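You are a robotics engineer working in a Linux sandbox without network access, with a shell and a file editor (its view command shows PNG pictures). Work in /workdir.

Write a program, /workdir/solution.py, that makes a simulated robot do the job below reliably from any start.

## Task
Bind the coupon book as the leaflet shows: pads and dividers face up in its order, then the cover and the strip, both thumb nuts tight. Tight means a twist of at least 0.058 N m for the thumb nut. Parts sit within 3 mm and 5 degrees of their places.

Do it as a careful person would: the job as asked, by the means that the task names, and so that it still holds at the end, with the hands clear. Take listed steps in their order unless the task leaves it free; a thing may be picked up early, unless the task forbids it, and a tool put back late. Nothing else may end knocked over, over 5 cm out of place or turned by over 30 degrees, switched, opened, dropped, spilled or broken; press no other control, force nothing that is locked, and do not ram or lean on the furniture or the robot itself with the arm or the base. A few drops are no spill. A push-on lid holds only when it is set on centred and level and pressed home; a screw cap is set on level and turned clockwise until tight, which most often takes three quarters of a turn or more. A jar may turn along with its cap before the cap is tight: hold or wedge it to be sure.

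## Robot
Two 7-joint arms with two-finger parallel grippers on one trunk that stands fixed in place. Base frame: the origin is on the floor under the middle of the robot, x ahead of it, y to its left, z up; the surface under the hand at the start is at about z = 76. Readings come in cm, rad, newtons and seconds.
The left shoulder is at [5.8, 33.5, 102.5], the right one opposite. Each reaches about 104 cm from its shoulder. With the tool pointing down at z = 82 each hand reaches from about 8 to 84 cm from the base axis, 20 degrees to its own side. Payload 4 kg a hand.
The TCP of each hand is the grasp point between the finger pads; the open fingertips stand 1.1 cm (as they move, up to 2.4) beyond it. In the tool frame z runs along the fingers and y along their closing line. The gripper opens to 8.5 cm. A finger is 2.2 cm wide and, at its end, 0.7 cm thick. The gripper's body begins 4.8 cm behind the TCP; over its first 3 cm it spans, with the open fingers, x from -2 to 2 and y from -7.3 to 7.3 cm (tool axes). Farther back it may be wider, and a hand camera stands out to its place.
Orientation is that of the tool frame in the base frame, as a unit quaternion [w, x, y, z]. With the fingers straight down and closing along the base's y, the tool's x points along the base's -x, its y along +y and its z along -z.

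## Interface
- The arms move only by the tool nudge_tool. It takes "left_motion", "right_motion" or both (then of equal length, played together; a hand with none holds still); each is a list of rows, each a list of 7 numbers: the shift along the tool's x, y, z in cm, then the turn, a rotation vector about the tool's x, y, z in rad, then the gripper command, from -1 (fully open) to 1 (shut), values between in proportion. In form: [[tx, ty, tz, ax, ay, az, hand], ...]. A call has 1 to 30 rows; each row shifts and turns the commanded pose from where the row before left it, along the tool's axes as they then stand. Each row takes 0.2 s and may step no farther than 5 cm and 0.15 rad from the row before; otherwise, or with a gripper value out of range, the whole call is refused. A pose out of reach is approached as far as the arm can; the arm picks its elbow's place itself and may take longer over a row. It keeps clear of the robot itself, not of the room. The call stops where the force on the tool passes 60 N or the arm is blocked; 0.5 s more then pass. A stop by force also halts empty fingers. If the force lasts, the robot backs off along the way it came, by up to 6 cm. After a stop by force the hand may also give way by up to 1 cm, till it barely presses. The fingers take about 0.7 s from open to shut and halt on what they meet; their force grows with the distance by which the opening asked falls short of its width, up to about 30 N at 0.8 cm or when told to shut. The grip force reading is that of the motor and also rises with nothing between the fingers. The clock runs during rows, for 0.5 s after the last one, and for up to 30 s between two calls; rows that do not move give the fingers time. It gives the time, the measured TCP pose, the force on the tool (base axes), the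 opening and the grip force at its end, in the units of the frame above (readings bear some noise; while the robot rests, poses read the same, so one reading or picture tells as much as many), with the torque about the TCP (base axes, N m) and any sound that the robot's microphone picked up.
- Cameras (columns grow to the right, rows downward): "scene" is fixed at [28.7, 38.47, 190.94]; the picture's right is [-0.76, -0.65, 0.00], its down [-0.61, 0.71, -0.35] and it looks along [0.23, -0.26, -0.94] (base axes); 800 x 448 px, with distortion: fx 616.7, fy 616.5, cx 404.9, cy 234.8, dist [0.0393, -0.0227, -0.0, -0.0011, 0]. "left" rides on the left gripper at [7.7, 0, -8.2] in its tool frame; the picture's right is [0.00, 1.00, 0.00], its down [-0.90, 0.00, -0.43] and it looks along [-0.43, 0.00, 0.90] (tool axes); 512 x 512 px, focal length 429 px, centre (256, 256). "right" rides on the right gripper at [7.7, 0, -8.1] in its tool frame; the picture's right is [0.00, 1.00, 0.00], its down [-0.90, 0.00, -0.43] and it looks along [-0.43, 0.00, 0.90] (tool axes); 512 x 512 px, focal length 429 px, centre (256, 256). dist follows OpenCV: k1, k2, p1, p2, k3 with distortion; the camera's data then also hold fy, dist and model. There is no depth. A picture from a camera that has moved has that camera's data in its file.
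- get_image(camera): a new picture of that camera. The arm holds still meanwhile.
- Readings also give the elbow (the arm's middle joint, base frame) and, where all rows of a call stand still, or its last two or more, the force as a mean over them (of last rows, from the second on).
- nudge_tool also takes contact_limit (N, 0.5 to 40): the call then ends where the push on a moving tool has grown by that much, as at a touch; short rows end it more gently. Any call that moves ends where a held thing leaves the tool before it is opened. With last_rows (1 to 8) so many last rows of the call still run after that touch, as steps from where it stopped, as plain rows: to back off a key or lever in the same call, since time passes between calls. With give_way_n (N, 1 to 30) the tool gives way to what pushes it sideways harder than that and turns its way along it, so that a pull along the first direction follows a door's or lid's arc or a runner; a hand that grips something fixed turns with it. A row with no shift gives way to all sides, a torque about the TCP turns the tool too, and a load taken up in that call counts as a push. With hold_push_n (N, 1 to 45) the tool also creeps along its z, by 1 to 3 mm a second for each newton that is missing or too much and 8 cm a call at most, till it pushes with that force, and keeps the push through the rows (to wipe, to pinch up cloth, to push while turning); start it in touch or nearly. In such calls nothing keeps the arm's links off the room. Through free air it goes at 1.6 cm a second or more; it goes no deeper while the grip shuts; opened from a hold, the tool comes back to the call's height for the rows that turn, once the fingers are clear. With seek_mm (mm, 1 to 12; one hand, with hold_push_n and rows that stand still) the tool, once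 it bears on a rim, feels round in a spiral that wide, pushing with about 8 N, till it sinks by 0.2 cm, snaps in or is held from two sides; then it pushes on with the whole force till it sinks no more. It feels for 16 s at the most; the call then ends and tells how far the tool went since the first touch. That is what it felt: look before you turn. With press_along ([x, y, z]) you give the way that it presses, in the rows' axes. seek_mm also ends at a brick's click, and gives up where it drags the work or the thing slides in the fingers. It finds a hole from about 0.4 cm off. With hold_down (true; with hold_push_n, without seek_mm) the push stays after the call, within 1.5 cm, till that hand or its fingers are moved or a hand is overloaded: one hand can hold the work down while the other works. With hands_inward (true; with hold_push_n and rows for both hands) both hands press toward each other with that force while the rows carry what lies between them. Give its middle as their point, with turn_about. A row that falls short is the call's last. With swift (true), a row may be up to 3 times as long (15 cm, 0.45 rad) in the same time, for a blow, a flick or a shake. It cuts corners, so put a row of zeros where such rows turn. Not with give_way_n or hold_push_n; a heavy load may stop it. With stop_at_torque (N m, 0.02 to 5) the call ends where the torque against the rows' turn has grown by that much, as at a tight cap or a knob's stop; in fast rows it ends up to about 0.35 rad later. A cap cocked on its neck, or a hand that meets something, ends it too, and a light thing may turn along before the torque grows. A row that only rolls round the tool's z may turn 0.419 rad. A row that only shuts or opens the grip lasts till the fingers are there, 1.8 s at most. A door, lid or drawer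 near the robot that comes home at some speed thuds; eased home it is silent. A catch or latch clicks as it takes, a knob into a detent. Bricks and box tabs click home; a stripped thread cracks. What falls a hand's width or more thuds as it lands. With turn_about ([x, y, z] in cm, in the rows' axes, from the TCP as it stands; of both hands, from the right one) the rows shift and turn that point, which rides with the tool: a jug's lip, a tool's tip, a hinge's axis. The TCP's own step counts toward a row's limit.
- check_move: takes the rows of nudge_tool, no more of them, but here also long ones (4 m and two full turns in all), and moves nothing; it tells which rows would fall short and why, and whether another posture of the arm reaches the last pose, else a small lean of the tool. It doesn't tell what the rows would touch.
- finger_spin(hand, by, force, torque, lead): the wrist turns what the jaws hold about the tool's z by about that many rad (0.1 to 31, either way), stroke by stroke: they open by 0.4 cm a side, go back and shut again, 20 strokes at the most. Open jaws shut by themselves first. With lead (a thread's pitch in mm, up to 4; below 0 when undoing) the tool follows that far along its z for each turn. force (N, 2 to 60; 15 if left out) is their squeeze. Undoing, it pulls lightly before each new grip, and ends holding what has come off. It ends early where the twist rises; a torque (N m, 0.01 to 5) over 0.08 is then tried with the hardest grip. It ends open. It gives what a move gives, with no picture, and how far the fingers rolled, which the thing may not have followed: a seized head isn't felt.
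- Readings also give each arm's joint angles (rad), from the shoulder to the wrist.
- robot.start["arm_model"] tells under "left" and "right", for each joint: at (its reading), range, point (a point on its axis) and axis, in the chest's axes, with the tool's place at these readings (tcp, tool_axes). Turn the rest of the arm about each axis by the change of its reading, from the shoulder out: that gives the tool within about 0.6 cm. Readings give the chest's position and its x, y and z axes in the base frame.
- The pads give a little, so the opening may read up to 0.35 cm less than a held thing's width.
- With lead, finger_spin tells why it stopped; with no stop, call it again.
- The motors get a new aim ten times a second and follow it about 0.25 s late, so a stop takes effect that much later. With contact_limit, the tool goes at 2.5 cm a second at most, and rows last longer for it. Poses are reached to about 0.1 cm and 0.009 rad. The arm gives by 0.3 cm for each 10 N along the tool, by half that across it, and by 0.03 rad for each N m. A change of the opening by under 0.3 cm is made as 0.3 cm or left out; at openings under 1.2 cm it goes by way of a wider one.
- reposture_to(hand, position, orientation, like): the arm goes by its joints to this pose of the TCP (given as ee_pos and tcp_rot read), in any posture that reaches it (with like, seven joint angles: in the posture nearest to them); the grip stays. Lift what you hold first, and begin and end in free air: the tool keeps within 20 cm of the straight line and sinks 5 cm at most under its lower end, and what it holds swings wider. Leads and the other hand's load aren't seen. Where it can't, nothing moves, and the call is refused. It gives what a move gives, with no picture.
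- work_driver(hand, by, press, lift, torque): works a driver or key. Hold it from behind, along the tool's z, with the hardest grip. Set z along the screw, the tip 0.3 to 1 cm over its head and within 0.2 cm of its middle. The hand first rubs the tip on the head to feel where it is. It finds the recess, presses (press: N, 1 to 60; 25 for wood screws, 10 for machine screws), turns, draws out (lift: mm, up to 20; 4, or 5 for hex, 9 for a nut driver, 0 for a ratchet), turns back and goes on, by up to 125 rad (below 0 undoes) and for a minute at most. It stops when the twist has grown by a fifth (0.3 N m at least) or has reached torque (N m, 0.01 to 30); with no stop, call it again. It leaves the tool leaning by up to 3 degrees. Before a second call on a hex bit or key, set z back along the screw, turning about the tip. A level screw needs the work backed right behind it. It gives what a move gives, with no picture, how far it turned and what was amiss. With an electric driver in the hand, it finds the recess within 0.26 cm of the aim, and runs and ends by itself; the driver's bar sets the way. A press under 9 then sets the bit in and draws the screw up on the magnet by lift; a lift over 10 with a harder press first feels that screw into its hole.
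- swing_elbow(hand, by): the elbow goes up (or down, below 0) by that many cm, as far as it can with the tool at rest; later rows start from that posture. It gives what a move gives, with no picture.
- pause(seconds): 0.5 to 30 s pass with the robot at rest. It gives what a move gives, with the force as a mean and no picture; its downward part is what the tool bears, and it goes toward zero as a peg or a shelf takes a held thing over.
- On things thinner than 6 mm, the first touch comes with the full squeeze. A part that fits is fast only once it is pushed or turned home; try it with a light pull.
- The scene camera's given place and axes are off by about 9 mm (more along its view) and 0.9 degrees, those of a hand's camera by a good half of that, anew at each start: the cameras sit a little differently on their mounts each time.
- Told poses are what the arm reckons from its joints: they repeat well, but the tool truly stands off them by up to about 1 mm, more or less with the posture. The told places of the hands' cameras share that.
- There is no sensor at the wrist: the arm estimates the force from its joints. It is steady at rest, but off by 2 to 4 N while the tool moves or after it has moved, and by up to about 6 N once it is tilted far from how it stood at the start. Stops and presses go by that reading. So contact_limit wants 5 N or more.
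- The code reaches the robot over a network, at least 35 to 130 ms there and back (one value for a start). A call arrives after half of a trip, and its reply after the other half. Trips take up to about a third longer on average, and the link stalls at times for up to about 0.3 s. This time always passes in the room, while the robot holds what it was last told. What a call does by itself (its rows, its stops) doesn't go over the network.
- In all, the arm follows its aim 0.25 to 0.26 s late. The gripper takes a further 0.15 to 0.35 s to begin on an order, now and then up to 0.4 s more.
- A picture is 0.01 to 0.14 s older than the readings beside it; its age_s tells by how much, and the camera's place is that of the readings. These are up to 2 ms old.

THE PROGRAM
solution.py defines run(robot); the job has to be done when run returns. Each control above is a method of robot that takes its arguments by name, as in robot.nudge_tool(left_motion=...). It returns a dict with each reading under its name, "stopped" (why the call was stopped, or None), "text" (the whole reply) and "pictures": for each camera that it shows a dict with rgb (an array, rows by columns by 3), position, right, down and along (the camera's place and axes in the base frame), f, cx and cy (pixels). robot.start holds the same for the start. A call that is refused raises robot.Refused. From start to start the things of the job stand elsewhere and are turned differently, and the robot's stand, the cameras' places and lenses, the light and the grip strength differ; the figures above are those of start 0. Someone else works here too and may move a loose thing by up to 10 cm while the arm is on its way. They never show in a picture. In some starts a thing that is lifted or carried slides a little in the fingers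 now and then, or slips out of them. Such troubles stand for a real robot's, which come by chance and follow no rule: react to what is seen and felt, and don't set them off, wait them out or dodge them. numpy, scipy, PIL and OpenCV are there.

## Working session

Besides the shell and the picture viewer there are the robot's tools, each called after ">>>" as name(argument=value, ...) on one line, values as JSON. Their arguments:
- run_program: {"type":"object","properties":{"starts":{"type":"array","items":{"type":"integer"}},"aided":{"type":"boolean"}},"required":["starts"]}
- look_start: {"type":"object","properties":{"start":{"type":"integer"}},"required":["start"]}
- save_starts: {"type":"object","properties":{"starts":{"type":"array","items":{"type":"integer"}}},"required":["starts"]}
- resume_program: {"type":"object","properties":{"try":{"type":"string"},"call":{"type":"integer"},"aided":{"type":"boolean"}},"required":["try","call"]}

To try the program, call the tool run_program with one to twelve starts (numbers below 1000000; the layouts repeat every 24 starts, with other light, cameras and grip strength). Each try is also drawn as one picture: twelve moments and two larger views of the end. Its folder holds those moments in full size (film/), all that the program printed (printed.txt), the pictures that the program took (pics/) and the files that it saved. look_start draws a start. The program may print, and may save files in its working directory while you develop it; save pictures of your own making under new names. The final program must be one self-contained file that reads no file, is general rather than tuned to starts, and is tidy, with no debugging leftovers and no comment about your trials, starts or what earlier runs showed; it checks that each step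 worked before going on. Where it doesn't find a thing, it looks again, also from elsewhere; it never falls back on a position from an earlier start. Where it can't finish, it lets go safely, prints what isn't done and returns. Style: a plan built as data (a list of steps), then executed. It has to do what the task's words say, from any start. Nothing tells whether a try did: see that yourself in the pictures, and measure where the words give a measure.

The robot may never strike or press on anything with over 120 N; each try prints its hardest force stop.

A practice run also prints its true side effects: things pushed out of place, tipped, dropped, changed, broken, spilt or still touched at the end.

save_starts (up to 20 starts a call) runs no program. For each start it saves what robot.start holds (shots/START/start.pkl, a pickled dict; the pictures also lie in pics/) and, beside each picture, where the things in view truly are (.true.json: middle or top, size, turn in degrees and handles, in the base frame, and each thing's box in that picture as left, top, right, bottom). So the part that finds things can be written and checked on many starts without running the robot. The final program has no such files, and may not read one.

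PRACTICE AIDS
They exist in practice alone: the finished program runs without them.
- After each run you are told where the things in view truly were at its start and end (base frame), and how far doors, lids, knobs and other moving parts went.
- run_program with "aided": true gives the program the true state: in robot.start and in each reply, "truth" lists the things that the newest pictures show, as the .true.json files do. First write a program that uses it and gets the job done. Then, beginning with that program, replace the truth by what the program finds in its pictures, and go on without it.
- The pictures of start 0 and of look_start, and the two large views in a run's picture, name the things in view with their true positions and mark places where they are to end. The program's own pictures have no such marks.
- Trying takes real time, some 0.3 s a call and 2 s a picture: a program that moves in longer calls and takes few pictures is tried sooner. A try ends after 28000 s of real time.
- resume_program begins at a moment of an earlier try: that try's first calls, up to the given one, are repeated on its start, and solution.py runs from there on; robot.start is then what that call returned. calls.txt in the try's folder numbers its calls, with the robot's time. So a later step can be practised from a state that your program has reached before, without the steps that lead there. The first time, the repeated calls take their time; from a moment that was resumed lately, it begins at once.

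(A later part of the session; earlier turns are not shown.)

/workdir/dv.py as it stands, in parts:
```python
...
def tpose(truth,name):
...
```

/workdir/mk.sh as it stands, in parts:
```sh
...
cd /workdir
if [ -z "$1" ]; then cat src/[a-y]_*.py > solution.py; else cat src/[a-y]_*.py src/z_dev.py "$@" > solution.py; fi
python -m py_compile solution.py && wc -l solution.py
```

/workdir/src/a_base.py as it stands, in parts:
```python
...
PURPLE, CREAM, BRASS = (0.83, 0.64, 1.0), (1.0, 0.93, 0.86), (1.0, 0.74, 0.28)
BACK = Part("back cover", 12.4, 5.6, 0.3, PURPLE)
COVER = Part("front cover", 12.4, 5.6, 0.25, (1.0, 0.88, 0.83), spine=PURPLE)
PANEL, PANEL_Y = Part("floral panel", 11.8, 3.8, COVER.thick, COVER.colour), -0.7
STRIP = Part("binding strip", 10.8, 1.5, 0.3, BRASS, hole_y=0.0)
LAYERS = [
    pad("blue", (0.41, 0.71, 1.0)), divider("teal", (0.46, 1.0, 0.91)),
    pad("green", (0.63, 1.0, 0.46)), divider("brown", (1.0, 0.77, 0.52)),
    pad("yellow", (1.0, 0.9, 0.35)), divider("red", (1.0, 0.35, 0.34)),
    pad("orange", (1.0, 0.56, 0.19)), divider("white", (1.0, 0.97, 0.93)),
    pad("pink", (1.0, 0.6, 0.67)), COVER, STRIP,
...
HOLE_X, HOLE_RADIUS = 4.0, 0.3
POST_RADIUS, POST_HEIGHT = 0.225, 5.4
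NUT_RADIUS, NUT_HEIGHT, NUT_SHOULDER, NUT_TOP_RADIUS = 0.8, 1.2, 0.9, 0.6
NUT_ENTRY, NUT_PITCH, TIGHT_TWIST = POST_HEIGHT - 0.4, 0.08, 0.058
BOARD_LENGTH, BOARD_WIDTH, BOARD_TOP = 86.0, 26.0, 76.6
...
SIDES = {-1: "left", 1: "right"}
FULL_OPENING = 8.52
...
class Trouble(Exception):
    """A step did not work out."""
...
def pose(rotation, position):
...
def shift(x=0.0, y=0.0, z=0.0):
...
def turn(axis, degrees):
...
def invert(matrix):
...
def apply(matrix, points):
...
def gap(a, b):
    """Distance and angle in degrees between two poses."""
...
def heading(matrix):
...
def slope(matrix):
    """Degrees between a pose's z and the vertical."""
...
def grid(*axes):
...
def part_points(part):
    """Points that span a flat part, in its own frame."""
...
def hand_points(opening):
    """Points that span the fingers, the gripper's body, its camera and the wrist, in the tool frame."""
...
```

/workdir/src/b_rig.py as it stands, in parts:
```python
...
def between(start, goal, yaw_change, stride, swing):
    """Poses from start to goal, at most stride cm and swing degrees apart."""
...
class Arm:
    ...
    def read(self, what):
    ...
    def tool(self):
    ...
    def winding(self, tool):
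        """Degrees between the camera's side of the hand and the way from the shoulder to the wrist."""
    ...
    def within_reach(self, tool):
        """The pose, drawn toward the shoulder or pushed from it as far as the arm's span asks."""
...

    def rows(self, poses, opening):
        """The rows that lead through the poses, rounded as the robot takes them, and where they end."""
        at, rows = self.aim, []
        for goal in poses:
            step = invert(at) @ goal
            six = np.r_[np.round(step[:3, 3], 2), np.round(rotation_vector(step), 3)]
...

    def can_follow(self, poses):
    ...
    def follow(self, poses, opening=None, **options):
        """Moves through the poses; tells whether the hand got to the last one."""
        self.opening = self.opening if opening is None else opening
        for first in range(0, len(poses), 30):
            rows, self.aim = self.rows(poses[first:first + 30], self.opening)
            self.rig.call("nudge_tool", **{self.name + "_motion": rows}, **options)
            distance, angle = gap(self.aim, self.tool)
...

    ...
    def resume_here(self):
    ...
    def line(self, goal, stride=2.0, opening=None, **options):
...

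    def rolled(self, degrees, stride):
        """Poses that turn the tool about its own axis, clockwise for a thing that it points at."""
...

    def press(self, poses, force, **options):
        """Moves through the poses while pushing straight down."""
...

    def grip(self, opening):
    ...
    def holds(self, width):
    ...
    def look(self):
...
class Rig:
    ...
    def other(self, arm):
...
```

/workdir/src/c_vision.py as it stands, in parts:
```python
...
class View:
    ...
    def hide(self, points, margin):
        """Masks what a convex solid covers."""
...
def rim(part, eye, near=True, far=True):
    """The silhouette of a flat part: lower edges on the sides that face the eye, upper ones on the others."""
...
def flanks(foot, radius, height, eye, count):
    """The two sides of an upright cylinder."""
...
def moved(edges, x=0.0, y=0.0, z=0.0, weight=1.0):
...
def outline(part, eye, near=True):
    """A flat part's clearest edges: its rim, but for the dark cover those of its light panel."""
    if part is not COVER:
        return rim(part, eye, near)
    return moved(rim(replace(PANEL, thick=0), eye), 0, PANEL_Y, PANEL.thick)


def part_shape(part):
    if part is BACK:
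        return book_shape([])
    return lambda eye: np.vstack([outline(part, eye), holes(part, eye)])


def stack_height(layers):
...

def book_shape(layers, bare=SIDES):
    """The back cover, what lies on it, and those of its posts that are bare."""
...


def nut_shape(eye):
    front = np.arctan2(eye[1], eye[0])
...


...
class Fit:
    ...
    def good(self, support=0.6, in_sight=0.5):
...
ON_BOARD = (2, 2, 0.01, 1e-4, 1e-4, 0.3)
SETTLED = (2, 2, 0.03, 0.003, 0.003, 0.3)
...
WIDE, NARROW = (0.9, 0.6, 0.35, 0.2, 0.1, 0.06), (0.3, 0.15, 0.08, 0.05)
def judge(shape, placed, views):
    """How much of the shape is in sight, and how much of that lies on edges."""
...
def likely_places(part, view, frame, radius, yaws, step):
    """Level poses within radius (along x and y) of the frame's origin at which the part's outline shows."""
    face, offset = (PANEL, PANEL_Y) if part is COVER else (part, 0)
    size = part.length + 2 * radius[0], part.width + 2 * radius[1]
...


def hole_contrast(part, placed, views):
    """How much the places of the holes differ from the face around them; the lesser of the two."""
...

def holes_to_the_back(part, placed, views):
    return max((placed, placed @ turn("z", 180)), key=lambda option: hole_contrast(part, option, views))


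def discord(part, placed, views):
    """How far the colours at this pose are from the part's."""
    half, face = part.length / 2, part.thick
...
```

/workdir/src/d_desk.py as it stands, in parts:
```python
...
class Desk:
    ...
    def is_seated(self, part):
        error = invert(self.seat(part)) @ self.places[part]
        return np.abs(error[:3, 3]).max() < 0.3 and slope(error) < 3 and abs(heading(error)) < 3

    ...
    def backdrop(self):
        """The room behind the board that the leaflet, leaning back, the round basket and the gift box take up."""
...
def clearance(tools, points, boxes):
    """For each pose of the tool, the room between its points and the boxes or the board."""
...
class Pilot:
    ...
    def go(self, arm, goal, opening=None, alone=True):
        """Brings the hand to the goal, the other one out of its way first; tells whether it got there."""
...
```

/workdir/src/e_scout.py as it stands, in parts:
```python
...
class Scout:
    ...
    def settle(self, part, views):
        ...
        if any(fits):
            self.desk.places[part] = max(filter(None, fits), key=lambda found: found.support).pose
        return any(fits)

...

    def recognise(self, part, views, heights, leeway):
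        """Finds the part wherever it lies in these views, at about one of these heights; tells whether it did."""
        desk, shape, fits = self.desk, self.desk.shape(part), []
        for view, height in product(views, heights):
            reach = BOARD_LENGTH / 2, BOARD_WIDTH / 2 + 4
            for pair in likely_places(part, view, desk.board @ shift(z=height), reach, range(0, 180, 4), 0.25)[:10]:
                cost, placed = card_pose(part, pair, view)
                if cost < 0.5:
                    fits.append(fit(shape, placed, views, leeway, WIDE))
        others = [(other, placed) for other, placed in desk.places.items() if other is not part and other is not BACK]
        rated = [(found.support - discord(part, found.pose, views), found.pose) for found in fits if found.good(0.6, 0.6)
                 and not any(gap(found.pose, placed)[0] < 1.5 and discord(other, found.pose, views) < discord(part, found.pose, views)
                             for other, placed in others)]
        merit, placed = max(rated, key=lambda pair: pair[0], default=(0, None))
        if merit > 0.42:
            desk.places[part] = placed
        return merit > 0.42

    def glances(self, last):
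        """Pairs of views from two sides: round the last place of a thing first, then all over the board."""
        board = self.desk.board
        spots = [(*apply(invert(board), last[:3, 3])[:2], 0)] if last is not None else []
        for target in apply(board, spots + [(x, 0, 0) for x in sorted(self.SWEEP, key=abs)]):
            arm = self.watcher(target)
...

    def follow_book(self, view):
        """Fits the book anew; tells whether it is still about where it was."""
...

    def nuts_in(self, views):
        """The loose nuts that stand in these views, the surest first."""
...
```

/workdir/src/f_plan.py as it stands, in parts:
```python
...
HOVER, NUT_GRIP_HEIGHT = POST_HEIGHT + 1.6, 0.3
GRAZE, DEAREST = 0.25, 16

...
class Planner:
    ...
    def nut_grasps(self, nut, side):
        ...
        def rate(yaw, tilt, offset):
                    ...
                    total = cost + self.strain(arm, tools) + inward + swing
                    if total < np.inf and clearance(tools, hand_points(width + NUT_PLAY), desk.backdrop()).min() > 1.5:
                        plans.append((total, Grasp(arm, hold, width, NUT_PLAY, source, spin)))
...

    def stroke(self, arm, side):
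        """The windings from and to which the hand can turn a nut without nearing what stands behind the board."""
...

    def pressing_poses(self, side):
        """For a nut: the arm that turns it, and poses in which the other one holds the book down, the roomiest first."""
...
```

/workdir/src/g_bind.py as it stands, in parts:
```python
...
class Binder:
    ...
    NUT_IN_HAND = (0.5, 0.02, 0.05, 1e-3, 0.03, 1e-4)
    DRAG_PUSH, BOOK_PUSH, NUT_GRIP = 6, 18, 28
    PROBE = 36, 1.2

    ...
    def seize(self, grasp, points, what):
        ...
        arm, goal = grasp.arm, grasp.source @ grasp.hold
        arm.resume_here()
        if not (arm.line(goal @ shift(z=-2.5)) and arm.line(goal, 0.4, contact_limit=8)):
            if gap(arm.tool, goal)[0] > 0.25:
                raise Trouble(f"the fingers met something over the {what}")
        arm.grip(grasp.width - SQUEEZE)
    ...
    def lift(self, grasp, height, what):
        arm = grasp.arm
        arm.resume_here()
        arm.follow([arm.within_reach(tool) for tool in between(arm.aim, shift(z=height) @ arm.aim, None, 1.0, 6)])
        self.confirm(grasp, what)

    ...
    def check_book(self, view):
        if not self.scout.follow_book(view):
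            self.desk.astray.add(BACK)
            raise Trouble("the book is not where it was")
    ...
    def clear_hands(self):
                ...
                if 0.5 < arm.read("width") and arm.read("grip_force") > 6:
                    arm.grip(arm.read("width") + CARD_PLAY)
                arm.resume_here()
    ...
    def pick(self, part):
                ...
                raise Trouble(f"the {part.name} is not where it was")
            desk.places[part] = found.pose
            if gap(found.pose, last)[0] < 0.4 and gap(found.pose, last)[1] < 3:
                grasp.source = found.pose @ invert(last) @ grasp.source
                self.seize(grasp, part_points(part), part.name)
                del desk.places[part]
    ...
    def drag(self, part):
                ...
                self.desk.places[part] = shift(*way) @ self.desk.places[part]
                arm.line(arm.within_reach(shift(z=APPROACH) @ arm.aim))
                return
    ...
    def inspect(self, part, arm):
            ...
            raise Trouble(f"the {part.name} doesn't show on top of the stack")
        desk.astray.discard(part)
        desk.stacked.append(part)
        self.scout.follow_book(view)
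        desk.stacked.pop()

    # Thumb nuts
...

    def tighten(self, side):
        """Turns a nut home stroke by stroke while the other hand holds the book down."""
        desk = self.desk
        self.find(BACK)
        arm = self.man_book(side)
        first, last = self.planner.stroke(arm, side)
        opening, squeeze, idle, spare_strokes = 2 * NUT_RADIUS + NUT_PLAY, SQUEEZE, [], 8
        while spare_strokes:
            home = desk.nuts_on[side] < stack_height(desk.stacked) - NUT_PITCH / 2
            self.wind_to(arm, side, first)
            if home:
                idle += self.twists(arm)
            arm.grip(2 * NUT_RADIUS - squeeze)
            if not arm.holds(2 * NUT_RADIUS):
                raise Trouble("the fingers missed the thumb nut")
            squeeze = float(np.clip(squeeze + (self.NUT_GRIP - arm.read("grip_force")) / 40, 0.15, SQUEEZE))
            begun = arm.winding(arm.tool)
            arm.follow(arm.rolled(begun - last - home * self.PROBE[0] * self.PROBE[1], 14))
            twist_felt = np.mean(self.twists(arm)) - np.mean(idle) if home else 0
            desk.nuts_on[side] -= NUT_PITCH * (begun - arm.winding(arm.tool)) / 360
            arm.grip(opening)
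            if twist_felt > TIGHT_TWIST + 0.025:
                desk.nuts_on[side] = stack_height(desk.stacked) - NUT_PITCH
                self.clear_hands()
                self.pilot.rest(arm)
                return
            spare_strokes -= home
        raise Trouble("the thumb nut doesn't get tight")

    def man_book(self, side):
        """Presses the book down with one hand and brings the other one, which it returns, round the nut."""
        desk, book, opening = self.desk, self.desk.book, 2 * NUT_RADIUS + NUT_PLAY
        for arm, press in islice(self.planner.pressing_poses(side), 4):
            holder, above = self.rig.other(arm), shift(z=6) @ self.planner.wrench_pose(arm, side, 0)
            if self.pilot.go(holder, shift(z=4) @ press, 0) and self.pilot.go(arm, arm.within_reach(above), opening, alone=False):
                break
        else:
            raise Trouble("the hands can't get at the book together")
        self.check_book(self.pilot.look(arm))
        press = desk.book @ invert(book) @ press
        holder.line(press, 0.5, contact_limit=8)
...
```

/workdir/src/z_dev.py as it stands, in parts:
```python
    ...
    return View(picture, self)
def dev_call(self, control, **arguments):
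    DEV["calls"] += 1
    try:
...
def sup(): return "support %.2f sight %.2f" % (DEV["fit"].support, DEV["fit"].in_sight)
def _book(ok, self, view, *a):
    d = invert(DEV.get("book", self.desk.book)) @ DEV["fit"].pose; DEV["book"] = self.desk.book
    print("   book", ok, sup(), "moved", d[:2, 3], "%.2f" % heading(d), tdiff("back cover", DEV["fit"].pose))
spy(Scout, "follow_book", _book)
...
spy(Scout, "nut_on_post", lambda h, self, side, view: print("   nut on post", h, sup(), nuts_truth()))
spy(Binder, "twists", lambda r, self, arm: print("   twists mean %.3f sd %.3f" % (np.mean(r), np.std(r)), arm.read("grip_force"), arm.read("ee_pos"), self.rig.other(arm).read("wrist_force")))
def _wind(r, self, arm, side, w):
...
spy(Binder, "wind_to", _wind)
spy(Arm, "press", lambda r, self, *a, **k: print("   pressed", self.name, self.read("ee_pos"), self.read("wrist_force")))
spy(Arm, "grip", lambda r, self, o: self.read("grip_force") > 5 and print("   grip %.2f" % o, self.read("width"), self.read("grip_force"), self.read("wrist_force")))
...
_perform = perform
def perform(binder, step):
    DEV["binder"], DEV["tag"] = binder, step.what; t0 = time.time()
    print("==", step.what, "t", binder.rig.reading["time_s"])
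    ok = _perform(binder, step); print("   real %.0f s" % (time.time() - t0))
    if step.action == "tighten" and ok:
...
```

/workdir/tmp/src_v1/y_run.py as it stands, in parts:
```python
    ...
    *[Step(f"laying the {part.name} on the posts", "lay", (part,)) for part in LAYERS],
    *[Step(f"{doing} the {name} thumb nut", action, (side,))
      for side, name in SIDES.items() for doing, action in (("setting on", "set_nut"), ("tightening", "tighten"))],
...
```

View /workdir/tmp/a.png

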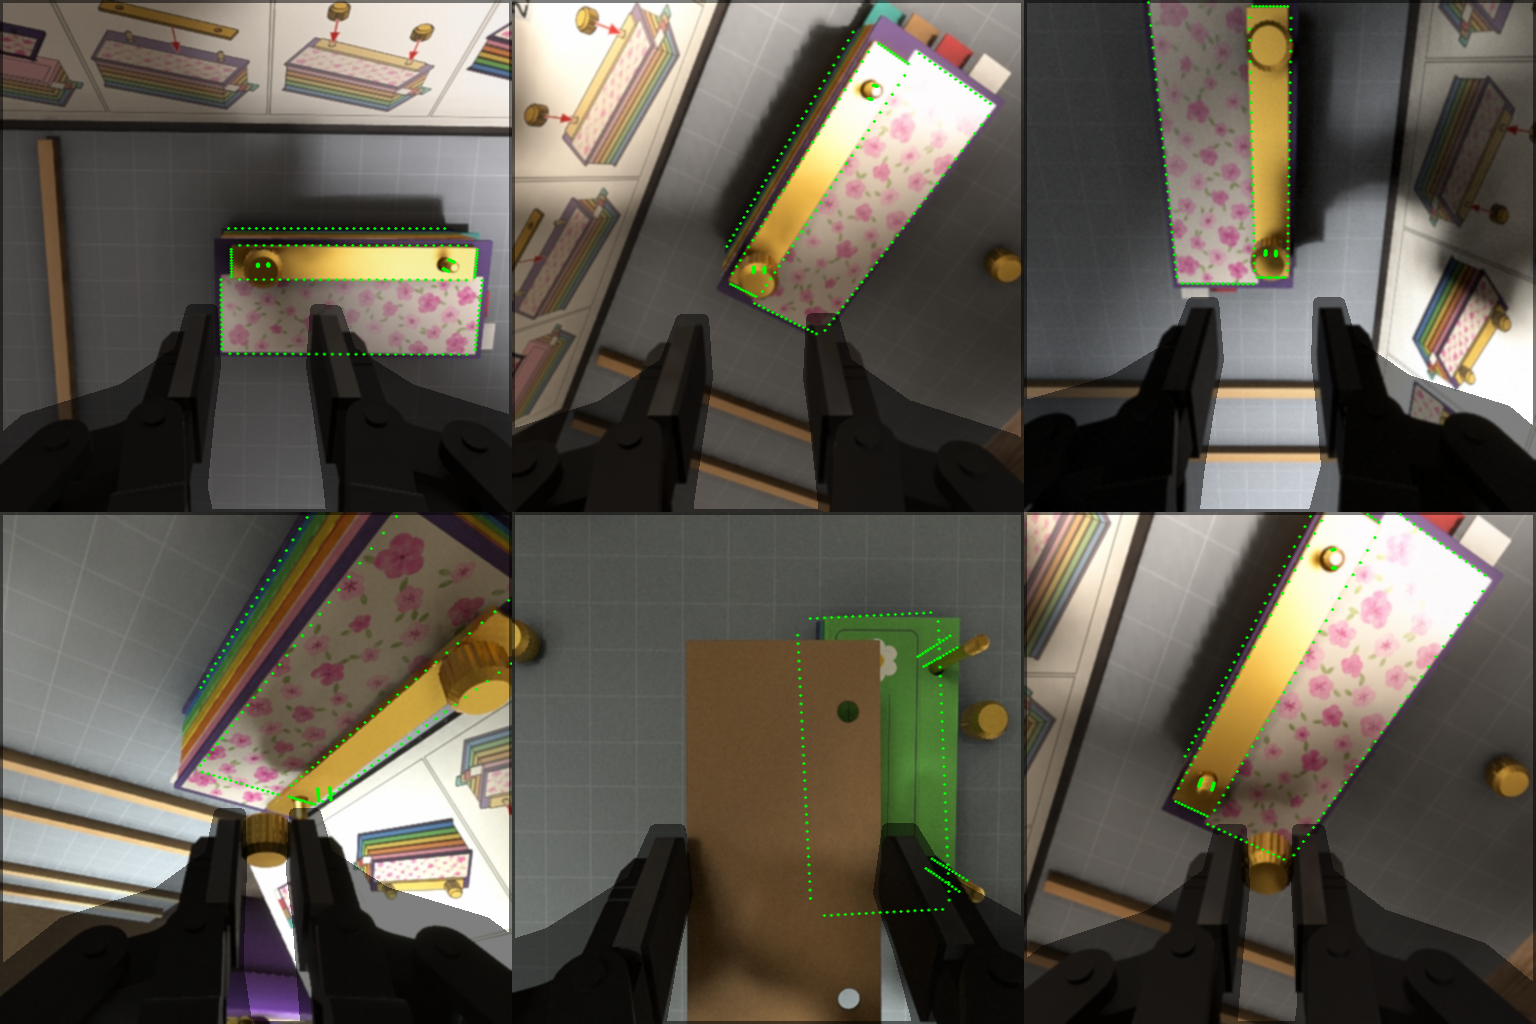

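```bash
cd /workdir; cat > ed.py <<'E'
def sub(f,a,b):
    f='/workdir/src/'+f; s=open(f).read(); assert s.count(a)==1,(f,s.count(a),a); open(f,'w').write(s.replace(a,b))
def cut(f,a,b,new):
    f='/workdir/src/'+f; s=open(f).read(); i=s.index(a); j=s.index(b,i) if b else len(s); open(f,'w').write(s[:i]+new+s[j:])
E
python - <<'E'
from ed import *
f='c_vision.py'
sub(f,'    if part is not COVER:\n        return rim(part, eye, near)','    if not part.spine:\n        return rim(part, eye, near)')
sub(f,'(PANEL, PANEL_Y) if part is COVER else','(PANEL, PANEL_Y) if part.spine else')
cut(f,'def book_shape','def nut_shape','''def book_shape(layers):
    """The back cover with its posts and the top of what lies on it; the higher the stack, the more its top counts."""
    def shape(eye):
        top, complete = stack_height(layers), STRIP in layers
        edges = [moved(rim(BACK, eye, far=not layers), weight=0.3 if COVER in layers else 1)]
        edges += [flanks(np.array([side * HOLE_X, BACK.hole_y, top + 0.1]), POST_RADIUS, POST_HEIGHT - top - 0.3, eye, 12)
                  for side in SIDES if not complete]
        for index in range(len(layers))[-2 if complete else -1:]:
            part = layers[index]
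            origin = np.array([0, BACK.hole_y - part.hole_y, stack_height(layers[:index])])
            lines = outline(part, eye - origin, near=part is STRIP)
            under_strip = (lines[:, 1] > BACK.hole_y - STRIP.width / 2) & (complete and part is not STRIP)
            edges.append(moved(lines[~under_strip], *origin, weight=0.8 if COVER in layers else 0.4))
        return np.vstack(edges)
    return shape


''')
f='d_desk.py'
sub(f,'''        if part is BACK:
            return book_shape(self.stacked, [side for side in SIDES if side not in self.nuts_on])
        return part_shape(part)
''','''        return book_shape(self.stacked) if part is BACK else part_shape(part)

    def face(self, part):
        """The card that shows from above where a part lies, and its height over the part's underside."""
        cards = [card for card in self.stacked if card is not STRIP]
        if part is not BACK or not cards:
            return part, 0.0
        return replace(COVER, spine=BRASS) if STRIP in self.stacked else cards[-1], stack_height(cards[:-1])
''')
sub(f,'return np.abs(error[:3, 3]).max() < 0.3 and slope(error) < 3 and abs(heading(error)) < 3','return np.abs(error[:2, 3]).max() < 0.3 and error[2, 3] < 0.35 and slope(error) < 4.5 and abs(heading(error)) < 3')
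f='e_scout.py'
sub(f,'''            self.desk.places[part] = max(filter(None, fits), key=lambda found: found.support).pose
''','''            self.desk.places[part] = holes_to_the_back(part, max(filter(None, fits), key=lambda found: found.support).pose, views)
''')
sub('c_vision.py','''def holes_to_the_back(part, placed, views):
    return max((placed, placed @ turn("z", 180)), key=lambda option: hole_contrast(part, option, views))
''','''def holes_to_the_back(part, placed, views):
    """A plain card's pose, turned round if its holes show on the other side."""
    turned = placed @ turn("z", 180)
    plain = part in LAYERS and not part.spine and part.hole_y
    return turned if plain and hole_contrast(part, turned, views) > hole_contrast(part, placed, views) else placed
''')
cut(f,'    def recognise','    def glances','''    def recognise(self, part, views, heights, leeway):
        """Finds the part wherever it lies in these views, at about one of these heights; tells whether it did."""
        desk, shape, fits = self.desk, self.desk.shape(part), []
        face, rise = desk.face(part)
        for view, height in product(views, heights):
            reach = BOARD_LENGTH / 2, BOARD_WIDTH / 2 + 4
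            for pair in likely_places(face, view, desk.board @ shift(z=height + rise), reach, range(0, 180, 4), 0.25)[:10]:
                cost, placed = card_pose(face, pair, view)
                if cost < 0.5:
                    fits.append(fit(shape, placed @ shift(z=-rise), views, leeway, WIDE))
        others = [(other, placed) for other, placed in desk.places.items() if other is not part and other is not BACK]
        rated = []
        for found in (found for found in fits if found.good(0.6, 0.6)):
            shown = found.pose @ shift(z=rise)
            off = discord(face, shown, views)
            if not any(gap(shown, placed)[0] < 1.5 and discord(other, shown, views) < off for other, placed in others):
                rated.append((found.support - off, found.pose))
        merit, placed = max(rated, key=lambda pair: pair[0], default=(0, None))
        if merit > 0.42:
            desk.places[part] = holes_to_the_back(part, placed, views)
        return merit > 0.42

''')
sub(f,'''                desk.astray.discard(part)
                return
''','''                desk.astray.discard(part)
                if BACK in desk.places:
                    self.follow_book(views)
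                return
''')
cut(f,'    def follow_book','    def nuts_in','''    def follow_book(self, views):
        """Fits the book anew; tells whether it is still about where it was."""
        shape, book = self.desk.shape(BACK), self.desk.book
        found = fit(shape, book, views, ON_BOARD, NARROW)
        if found.support < 0.8:
            steps = (0, 0.6, -0.6, 1.2, -1.2)
            rough = [fit(shape, book @ shift(x, y), views, ON_BOARD, WIDE[1:]) for x, y in product(steps, steps)]
            best = max(rough, key=lambda other: other.support * (other.in_sight > 0.35))
            found = best if best.support > found.support + 0.08 else found
        if found.good(0.6, 0.35):
            self.desk.places[BACK] = found.pose
        return found.good(0.6, 0.35)

''')
f='g_bind.py'
sub(f,'if not self.scout.follow_book(view):','if not self.scout.follow_book([view]):')
sub(f,'        self.scout.follow_book(view)\n','        self.scout.follow_book([view])\n')
sub(f,'''            desk.places[part] = found.pose
            if gap(found.pose, last)[0] < 0.4 and gap(found.pose, last)[1] < 3:
                grasp.source = found.pose @ invert(last) @ grasp.source
''','''            placed = desk.places[part] = holes_to_the_back(part, found.pose, views)
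            if gap(placed, last)[0] < 0.4 and gap(placed, last)[1] < 3:
                grasp.source = placed @ invert(last) @ grasp.source
''')
sub(f,'''                arm.resume_here()
                arm.line(arm.within_reach(shift(z=1.5) @ arm.aim), 1.0)
                self.back_off(arm, 6)
''','''                arm.rise(2.0)
                self.back_off(arm, 6)
''')
sub(f,'arm.line(arm.within_reach(shift(z=APPROACH) @ arm.aim))','arm.rise(APPROACH)')
sub(f,'''        arm = grasp.arm
        arm.resume_here()
        arm.follow([arm.within_reach(tool) for tool in between(arm.aim, shift(z=height) @ arm.aim, None, 1.0, 6)])
        self.confirm(grasp, what)''','''        grasp.arm.rise(height)
        self.confirm(grasp, what)''')
sub(f,'DRAG_PUSH, BOOK_PUSH, NUT_GRIP = 6, 18, 28\n    PROBE = 36, 1.2','DRAG_PUSH, BOOK_PUSH = 6, 18')
cut(f,'    def tighten',None,'''    def tighten(self, side):
        """Turns a nut home stroke by stroke while the other hand holds the book down."""
        desk = self.desk
        self.find(BACK)
        arm, press, (first, last) = self.bring_hands(side)
        idle = np.mean(self.twists(arm, (first - last) / 2, 36))
        self.hold_book(self.rig.other(arm), desk.book @ press)
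        self.check_book(self.pilot.look(arm))
        wrench = self.planner.wrench_pose(arm, side, last)
        arm.line(shift(z=2.5) @ wrench)
        arm.line(wrench, 0.5, contact_limit=8)
        if gap(arm.tool, wrench)[0] > 0.3:
            raise Trouble("the fingers can't get round the thumb nut")
        while desk.nuts_on[side] > stack_height(desk.stacked):
            self.stroke(arm, side, first - last, first - last)
        for _ in range(5):
            self.stroke(arm, side, first - last, 0)
            if np.mean(self.twists(arm, first - last, 12)) - idle > TIGHT_TWIST:
                self.clear_hands()
                self.pilot.rest(arm)
                return
        raise Trouble("the thumb nut doesn't get tight")

    def bring_hands(self, side):
        """Brings one hand over a nut and the other over the cover's far end.

        Returns the first, the pose in the book's frame at which the second is to press, and the stroke's ends.
        """
        for arm, press in islice(self.planner.pressing_poses(side), 4):
            ends, on_book = self.planner.stroke_ends(arm, side), invert(self.desk.book) @ press
            above = arm.within_reach(shift(z=6) @ self.planner.wrench_pose(arm, side, np.mean(ends)))
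            if (self.pilot.go(self.rig.other(arm), shift(z=4) @ press, 0) and self.pilot.go(arm, above, NUT_OPENING, alone=False)
                    and all(arm.can_follow(arm.rolled(np.mean(ends) - end, 24)) for end in ends)):
                self.check_book(self.pilot.look(arm))
                return arm, on_book, ends
        raise Trouble("the hands can't get at the book together")

    def hold_book(self, arm, tool):
        arm.line(shift(z=1) @ tool)
        arm.line(tool, 0.5, contact_limit=8)
        arm.press([arm.aim] * 10, self.BOOK_PUSH, hold_down=True)
        if not -0.9 < arm.tool[2, 3] - tool[2, 3] < 0.1:
            raise Trouble("the fingers don't bear on the cover")

    def stroke(self, arm, side, back, forth):
        """Opens the fingers, turns them back round the nut, shuts them and turns the nut, by so many degrees."""
        width = 2 * NUT_RADIUS
        idling = [arm.aim] + arm.rolled(-back, 23.9)
        working = [idling[-1]] + arm.rolled(forth, 23.9, idling[-1])
        arm.follow(idling + working, [NUT_OPENING] * len(idling) + [width - SQUEEZE] * len(working))
        if self.rig.reading["stopped"] or not arm.holds(width):
            raise Trouble("the fingers lost the thumb nut")
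        self.desk.nuts_on[side] -= NUT_PITCH * forth / 360

    def twists(self, arm, degrees, count):
        """Readings of the torque against a clockwise turn in so many steps; each is rough, so their mean counts."""
        readings = []
        for _ in range(count):
            arm.follow(arm.rolled(degrees / count, 23.9))
            readings.append(arm.read("moment")[2])
        return readings
''')
f='f_plan.py'
cut(f,'    def stroke(self','    def pressing_poses','''    def stroke_ends(self, arm, side):
        """The windings from and to which the hand can turn a nut without nearing what stands behind the board."""
        windings = np.arange(126, -127, -6)
        tools = [self.wrench_pose(arm, side, winding) for winding in windings]
        free = clearance(tools, hand_points(NUT_OPENING), self.desk.backdrop()) > 1
        longest = max((windings[run[free[run]]] for run in np.split(np.arange(len(free)), np.flatnonzero(~free))), key=len)
        if len(longest) < 10:
            raise Trouble("the hand has no room to turn")
        half = min(STROKE, np.ptp(longest)) / 2
        middle = np.clip(0, longest[-1] + half, longest[0] - half)
        return middle + half, middle - half

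''')
sub(f,'GRAZE, DEAREST = 0.25, 16','NUT_OPENING, STROKE = 2 * NUT_RADIUS + NUT_PLAY, 167\nGRAZE, DEAREST = 0.25, 16')
sub(f,'hand_points(width + NUT_PLAY), desk.backdrop()','hand_points(NUT_OPENING), desk.backdrop()')
f='b_rig.py'
cut(f,'    def rolled','    def press','''    def rise(self, height):
        """Goes straight up, however hard the hand was pressing."""
        top = self.tool[2, 3] + height
        for _ in range(3):
            self.resume_here()
            way = between(self.aim, shift(z=top - self.aim[2, 3]) @ self.aim, None, 1.0, 6)
            self.follow([self.within_reach(tool) for tool in way])
            if self.rig.reading["stopped"] or self.tool[2, 3] > top - 0.7:
                return

    def rolled(self, degrees, stride, start=None):
        """Poses that turn the tool about its own axis, clockwise for a thing that it points at."""
        count = int(np.ceil(abs(degrees) / stride))
        return [(self.aim if start is None else start) @ turn("z", degrees * k / count) for k in range(1, count + 1)]

''')
sub(f,'''    def rows(self, poses, opening):''','''    def rows(self, poses, openings):''')
sub(f,'        for goal in poses:\n','        for goal, opening in zip(poses, np.broadcast_to(openings, len(poses))):\n')
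sub(f,'''        """Moves through the poses; tells whether the hand got to the last one."""
        self.opening = self.opening if opening is None else opening
        for first in range(0, len(poses), 30):
            rows, self.aim = self.rows(poses[first:first + 30], self.opening)
''','''        """Moves through the poses, with one opening or one for each; tells whether the hand got to the last."""
        openings = np.broadcast_to(self.opening if opening is None else opening, len(poses))
        self.opening = float(openings[-1])
        for first in range(0, len(poses), 30):
            rows, self.aim = self.rows(poses[first:first + 30], openings[first:first + 30])
''')
sub('g_bind.py','''                    arm.grip(arm.read("width") + CARD_PLAY)''','''                    arm.grip(min(arm.read("width") + NUT_PLAY, FULL_OPENING))''')
cut('y_run.py','''    *[Step(f"{doing}''',']\n\n\ndef perform','''    *[Step(f"setting on the {name} thumb nut", "set_nut", (side,)) for side, name in SIDES.items()],
    *[Step(f"tightening the {name} thumb nut", "tighten", (side,), 4) for side, name in SIDES.items()],
''')
f='z_dev.py'
cut(f,'spy(Binder, "twists"','spy(Arm, "press"','''spy(Binder, "twists", lambda r, self, arm, *a: print("   twists mean %.3f sd %.3f" % (np.mean(r), np.std(r)), arm.read("grip_force"), arm.read("ee_pos"), self.rig.other(arm).read("wrist_force"), "real %.0f" % (time.time() - T0)))
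def _wind(r, self, arm, side, *a):
    print("   stroke %.0f" % arm.winding(arm.tool), arm.read("ee_pos"), np.round(arm.read("joint angles"), 1), "nut %.2f" % self.desk.nuts_on[side], arm.read("grip_force"), "M", arm.read("moment")[2], self.rig.other(arm).read("wrist_force")[2], self.rig.other(arm).read("ee_pos"), "t", self.rig.reading["time_s"], "real %.0f" % (time.time() - T0))
spy(Binder, "stroke", _wind)
''')
sub(f,'''def dev_call(self, control, **arguments):
''','''T0 = time.time()
def dev_call(self, control, **arguments):
    if time.time() - T0 > DEV.get("limit", 6000): raise RuntimeError("out of real time")
''')
sub(f,'''def _book(ok, self, view, *a):
    d = invert(DEV.get("book", self.desk.book)) @ DEV["fit"].pose; DEV["book"] = self.desk.book
    print("   book", ok, sup(), "moved", d[:2, 3], "%.2f" % heading(d), tdiff("back cover", DEV["fit"].pose))''','''def _book(ok, self, views, *a):
    d = invert(DEV.get("book", self.desk.book)) @ self.desk.book; DEV["book"] = self.desk.book; DEV["fit"] = judge(self.desk.shape(BACK), self.desk.book, views)
    print("   book", ok, sup(), "moved", d[:2, 3], "%.2f" % heading(d), tdiff("back cover", self.desk.book))''')
E
cat > tmp/t_book2.py <<'E'
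exec(open('/workdir/tmp/t_book.py').read().split("if __name__")[0])
rng=np.random.default_rng(0); rows=[]; far=[]; hc=[]
for run in sys.argv[1:]:
    d,rig,get=load1(run)
    for i,l in enumerate(d['log']):
        who=l['tag'].split(':')[1]
        if who=='pick':
            v,desk,S=get(i); p=LAYERS[S['stacked']]; T=tpose(v.truth,p.name)
            if T is not None and not p.spine and p.hole_y:
                f=fit(part_shape(p),T,[v],SETTLED,NARROW); hc.append((hole_contrast(p,f.pose,[v]),hole_contrast(p,f.pose@turn('z',180),[v]),run[4:],p.name))
        if who not in('sight','cap','set_nut','man_book'): continue
        v,desk,S=get(i); T=tpose(v.truth,'back cover')
        if T is None: continue
        if S['hold'] is not None:
            P=v.tool@invert(S['hold'])
            if who=='sight':
                if P[2,3]<82.5: continue
                v.hide(apply(P,part_points(LAYERS[S['stacked']])),4)
            else: v.hide(apply(P,grid((-.8,.8),(-.8,.8),(0,1.2))),2)
        sc=Scout(rig,desk,None); B=desk.book; o=[]
        for mag in (0,1.0,4.0) if (S['stacked']>9 or i%3==0) else (0,):
            a=rng.uniform(0,6.3); desk.places[BACK]=B@shift(mag*np.cos(a),mag*np.sin(a))@turn('z',mag*rng.normal()*2); ok=sc.follow_book([v]); e=max(np.linalg.norm((apply(desk.book,(x,1.8,0))-apply(T,(x,1.8,0)))[:2]) for x in(-4,4)); s=judge(desk.shape(BACK),desk.book,[v]).support
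            rows.append((mag,ok,e,s,S['stacked'],run[4:],i))
for mag in (0,1.0,4.0):
    R=[r for r in rows if r[0]==mag]; ok=[r for r in R if r[1]]
    print(mag,len(R),'ok',len(ok),'err pct',np.percentile([r[2] for r in ok] or [0],[50,90,100]),'support',np.percentile([r[3] for r in ok] or [0],[0,5,50]))
    print('   bad',[(r[5],r[6],r[4],r[1],round(r[2],2),round(r[3],2)) for r in R if (r[1] and r[2]>.25) or (not r[1] and mag<2)][:12])
print('holes worst',[(round(a,2),round(b,2),r,p) for a,b,r,p in sorted(hc,key=lambda h:h[0]-h[1])[:6]])
E
python tmp/t_book2.py 025_start0 025_start2 025_start4 > tmp/o0 2>&1 & python tmp/t_book2.py 025_start6 025_start9 025_start14 > tmp/o1 2>&1; wait; cat tmp/o0 tmp/o1 | sed 's/np.float64//g' | cut -c1-600
```

```text
0 38 ok 38 err pct [0.07 0.14 0.19] support [0.63 0.71 0.88]
   bad []
1.0 18 ok 18 err pct [0.11 0.16 0.19] support [0.66 0.67 0.85]
   bad []
4.0 18 ok 2 err pct [3.98 4.91 5.14] support [0.63 0.63 0.65]
   bad [('start0', 36, 5, np.True_, (5.14), (0.68)), ('start0', 71, 11, np.True_, (2.83), (0.63))]
holes worst [(np.float32(0.68), np.float32(0.02), 'start4', 'brown divider'), (np.float32(0.95), np.float32(0.01), 'start4', 'teal divider'), (np.float32(0.99), np.float32(0.02), 'start2', 'red divider'), (np.float32(1.01), np.float32(0.03), 'start0', 'red divider'), (np.float32(1.12), np.float32(0.03), 'start4', 'brown divider'), (np.float32(1.46), np.float32(0.01), 'start2', 'teal divider')]
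0 54 ok 53 err pct [0.09 0.17 0.22] support [0.64 0.66 0.88]
   bad [('start6', 66, 11, np.False_, (1.31), (0.34))]
1.0 28 ok 24 err pct [0.16 0.21 0.23] support [0.64 0.64 0.8 ]
   bad [('start6', 66, 11, np.False_, (2.04), (0.22)), ('start9', 66, 10, np.False_, (1.24), (0.1)), ('start14', 67, 10, np.False_, (1.26), (0.16)), ('start14', 69, 10, np.False_, (1.12), (0.19))]
4.0 28 ok 3 err pct [4.81 5.16 5.25] support [0.68 0.68 0.71]
   bad [('start6', 36, 5, np.True_, (4.81), (0.82)), ('start9', 33, 3, np.True_, (5.25), (0.68)), ('start14', 63, 9, np.True_, (4.03), (0.71))]
holes worst [(np.float32(0.8), np.float32(0.01), 'start14', 'brown divider'), (np.float32(1.05), np.float32(0.01), 'start6', 'red divider'), (np.float32(1.21), np.float32(0.01), 'start9', 'red divider'), (np.float32(1.23), np.float32(0.01), 'start14', 'red divider'), (np.float32(1.32), np.float32(0.01), 'start6', 'teal divider'), (np.float32(1.36), np.float32(0.01), 'start14', 'teal divider')]
```

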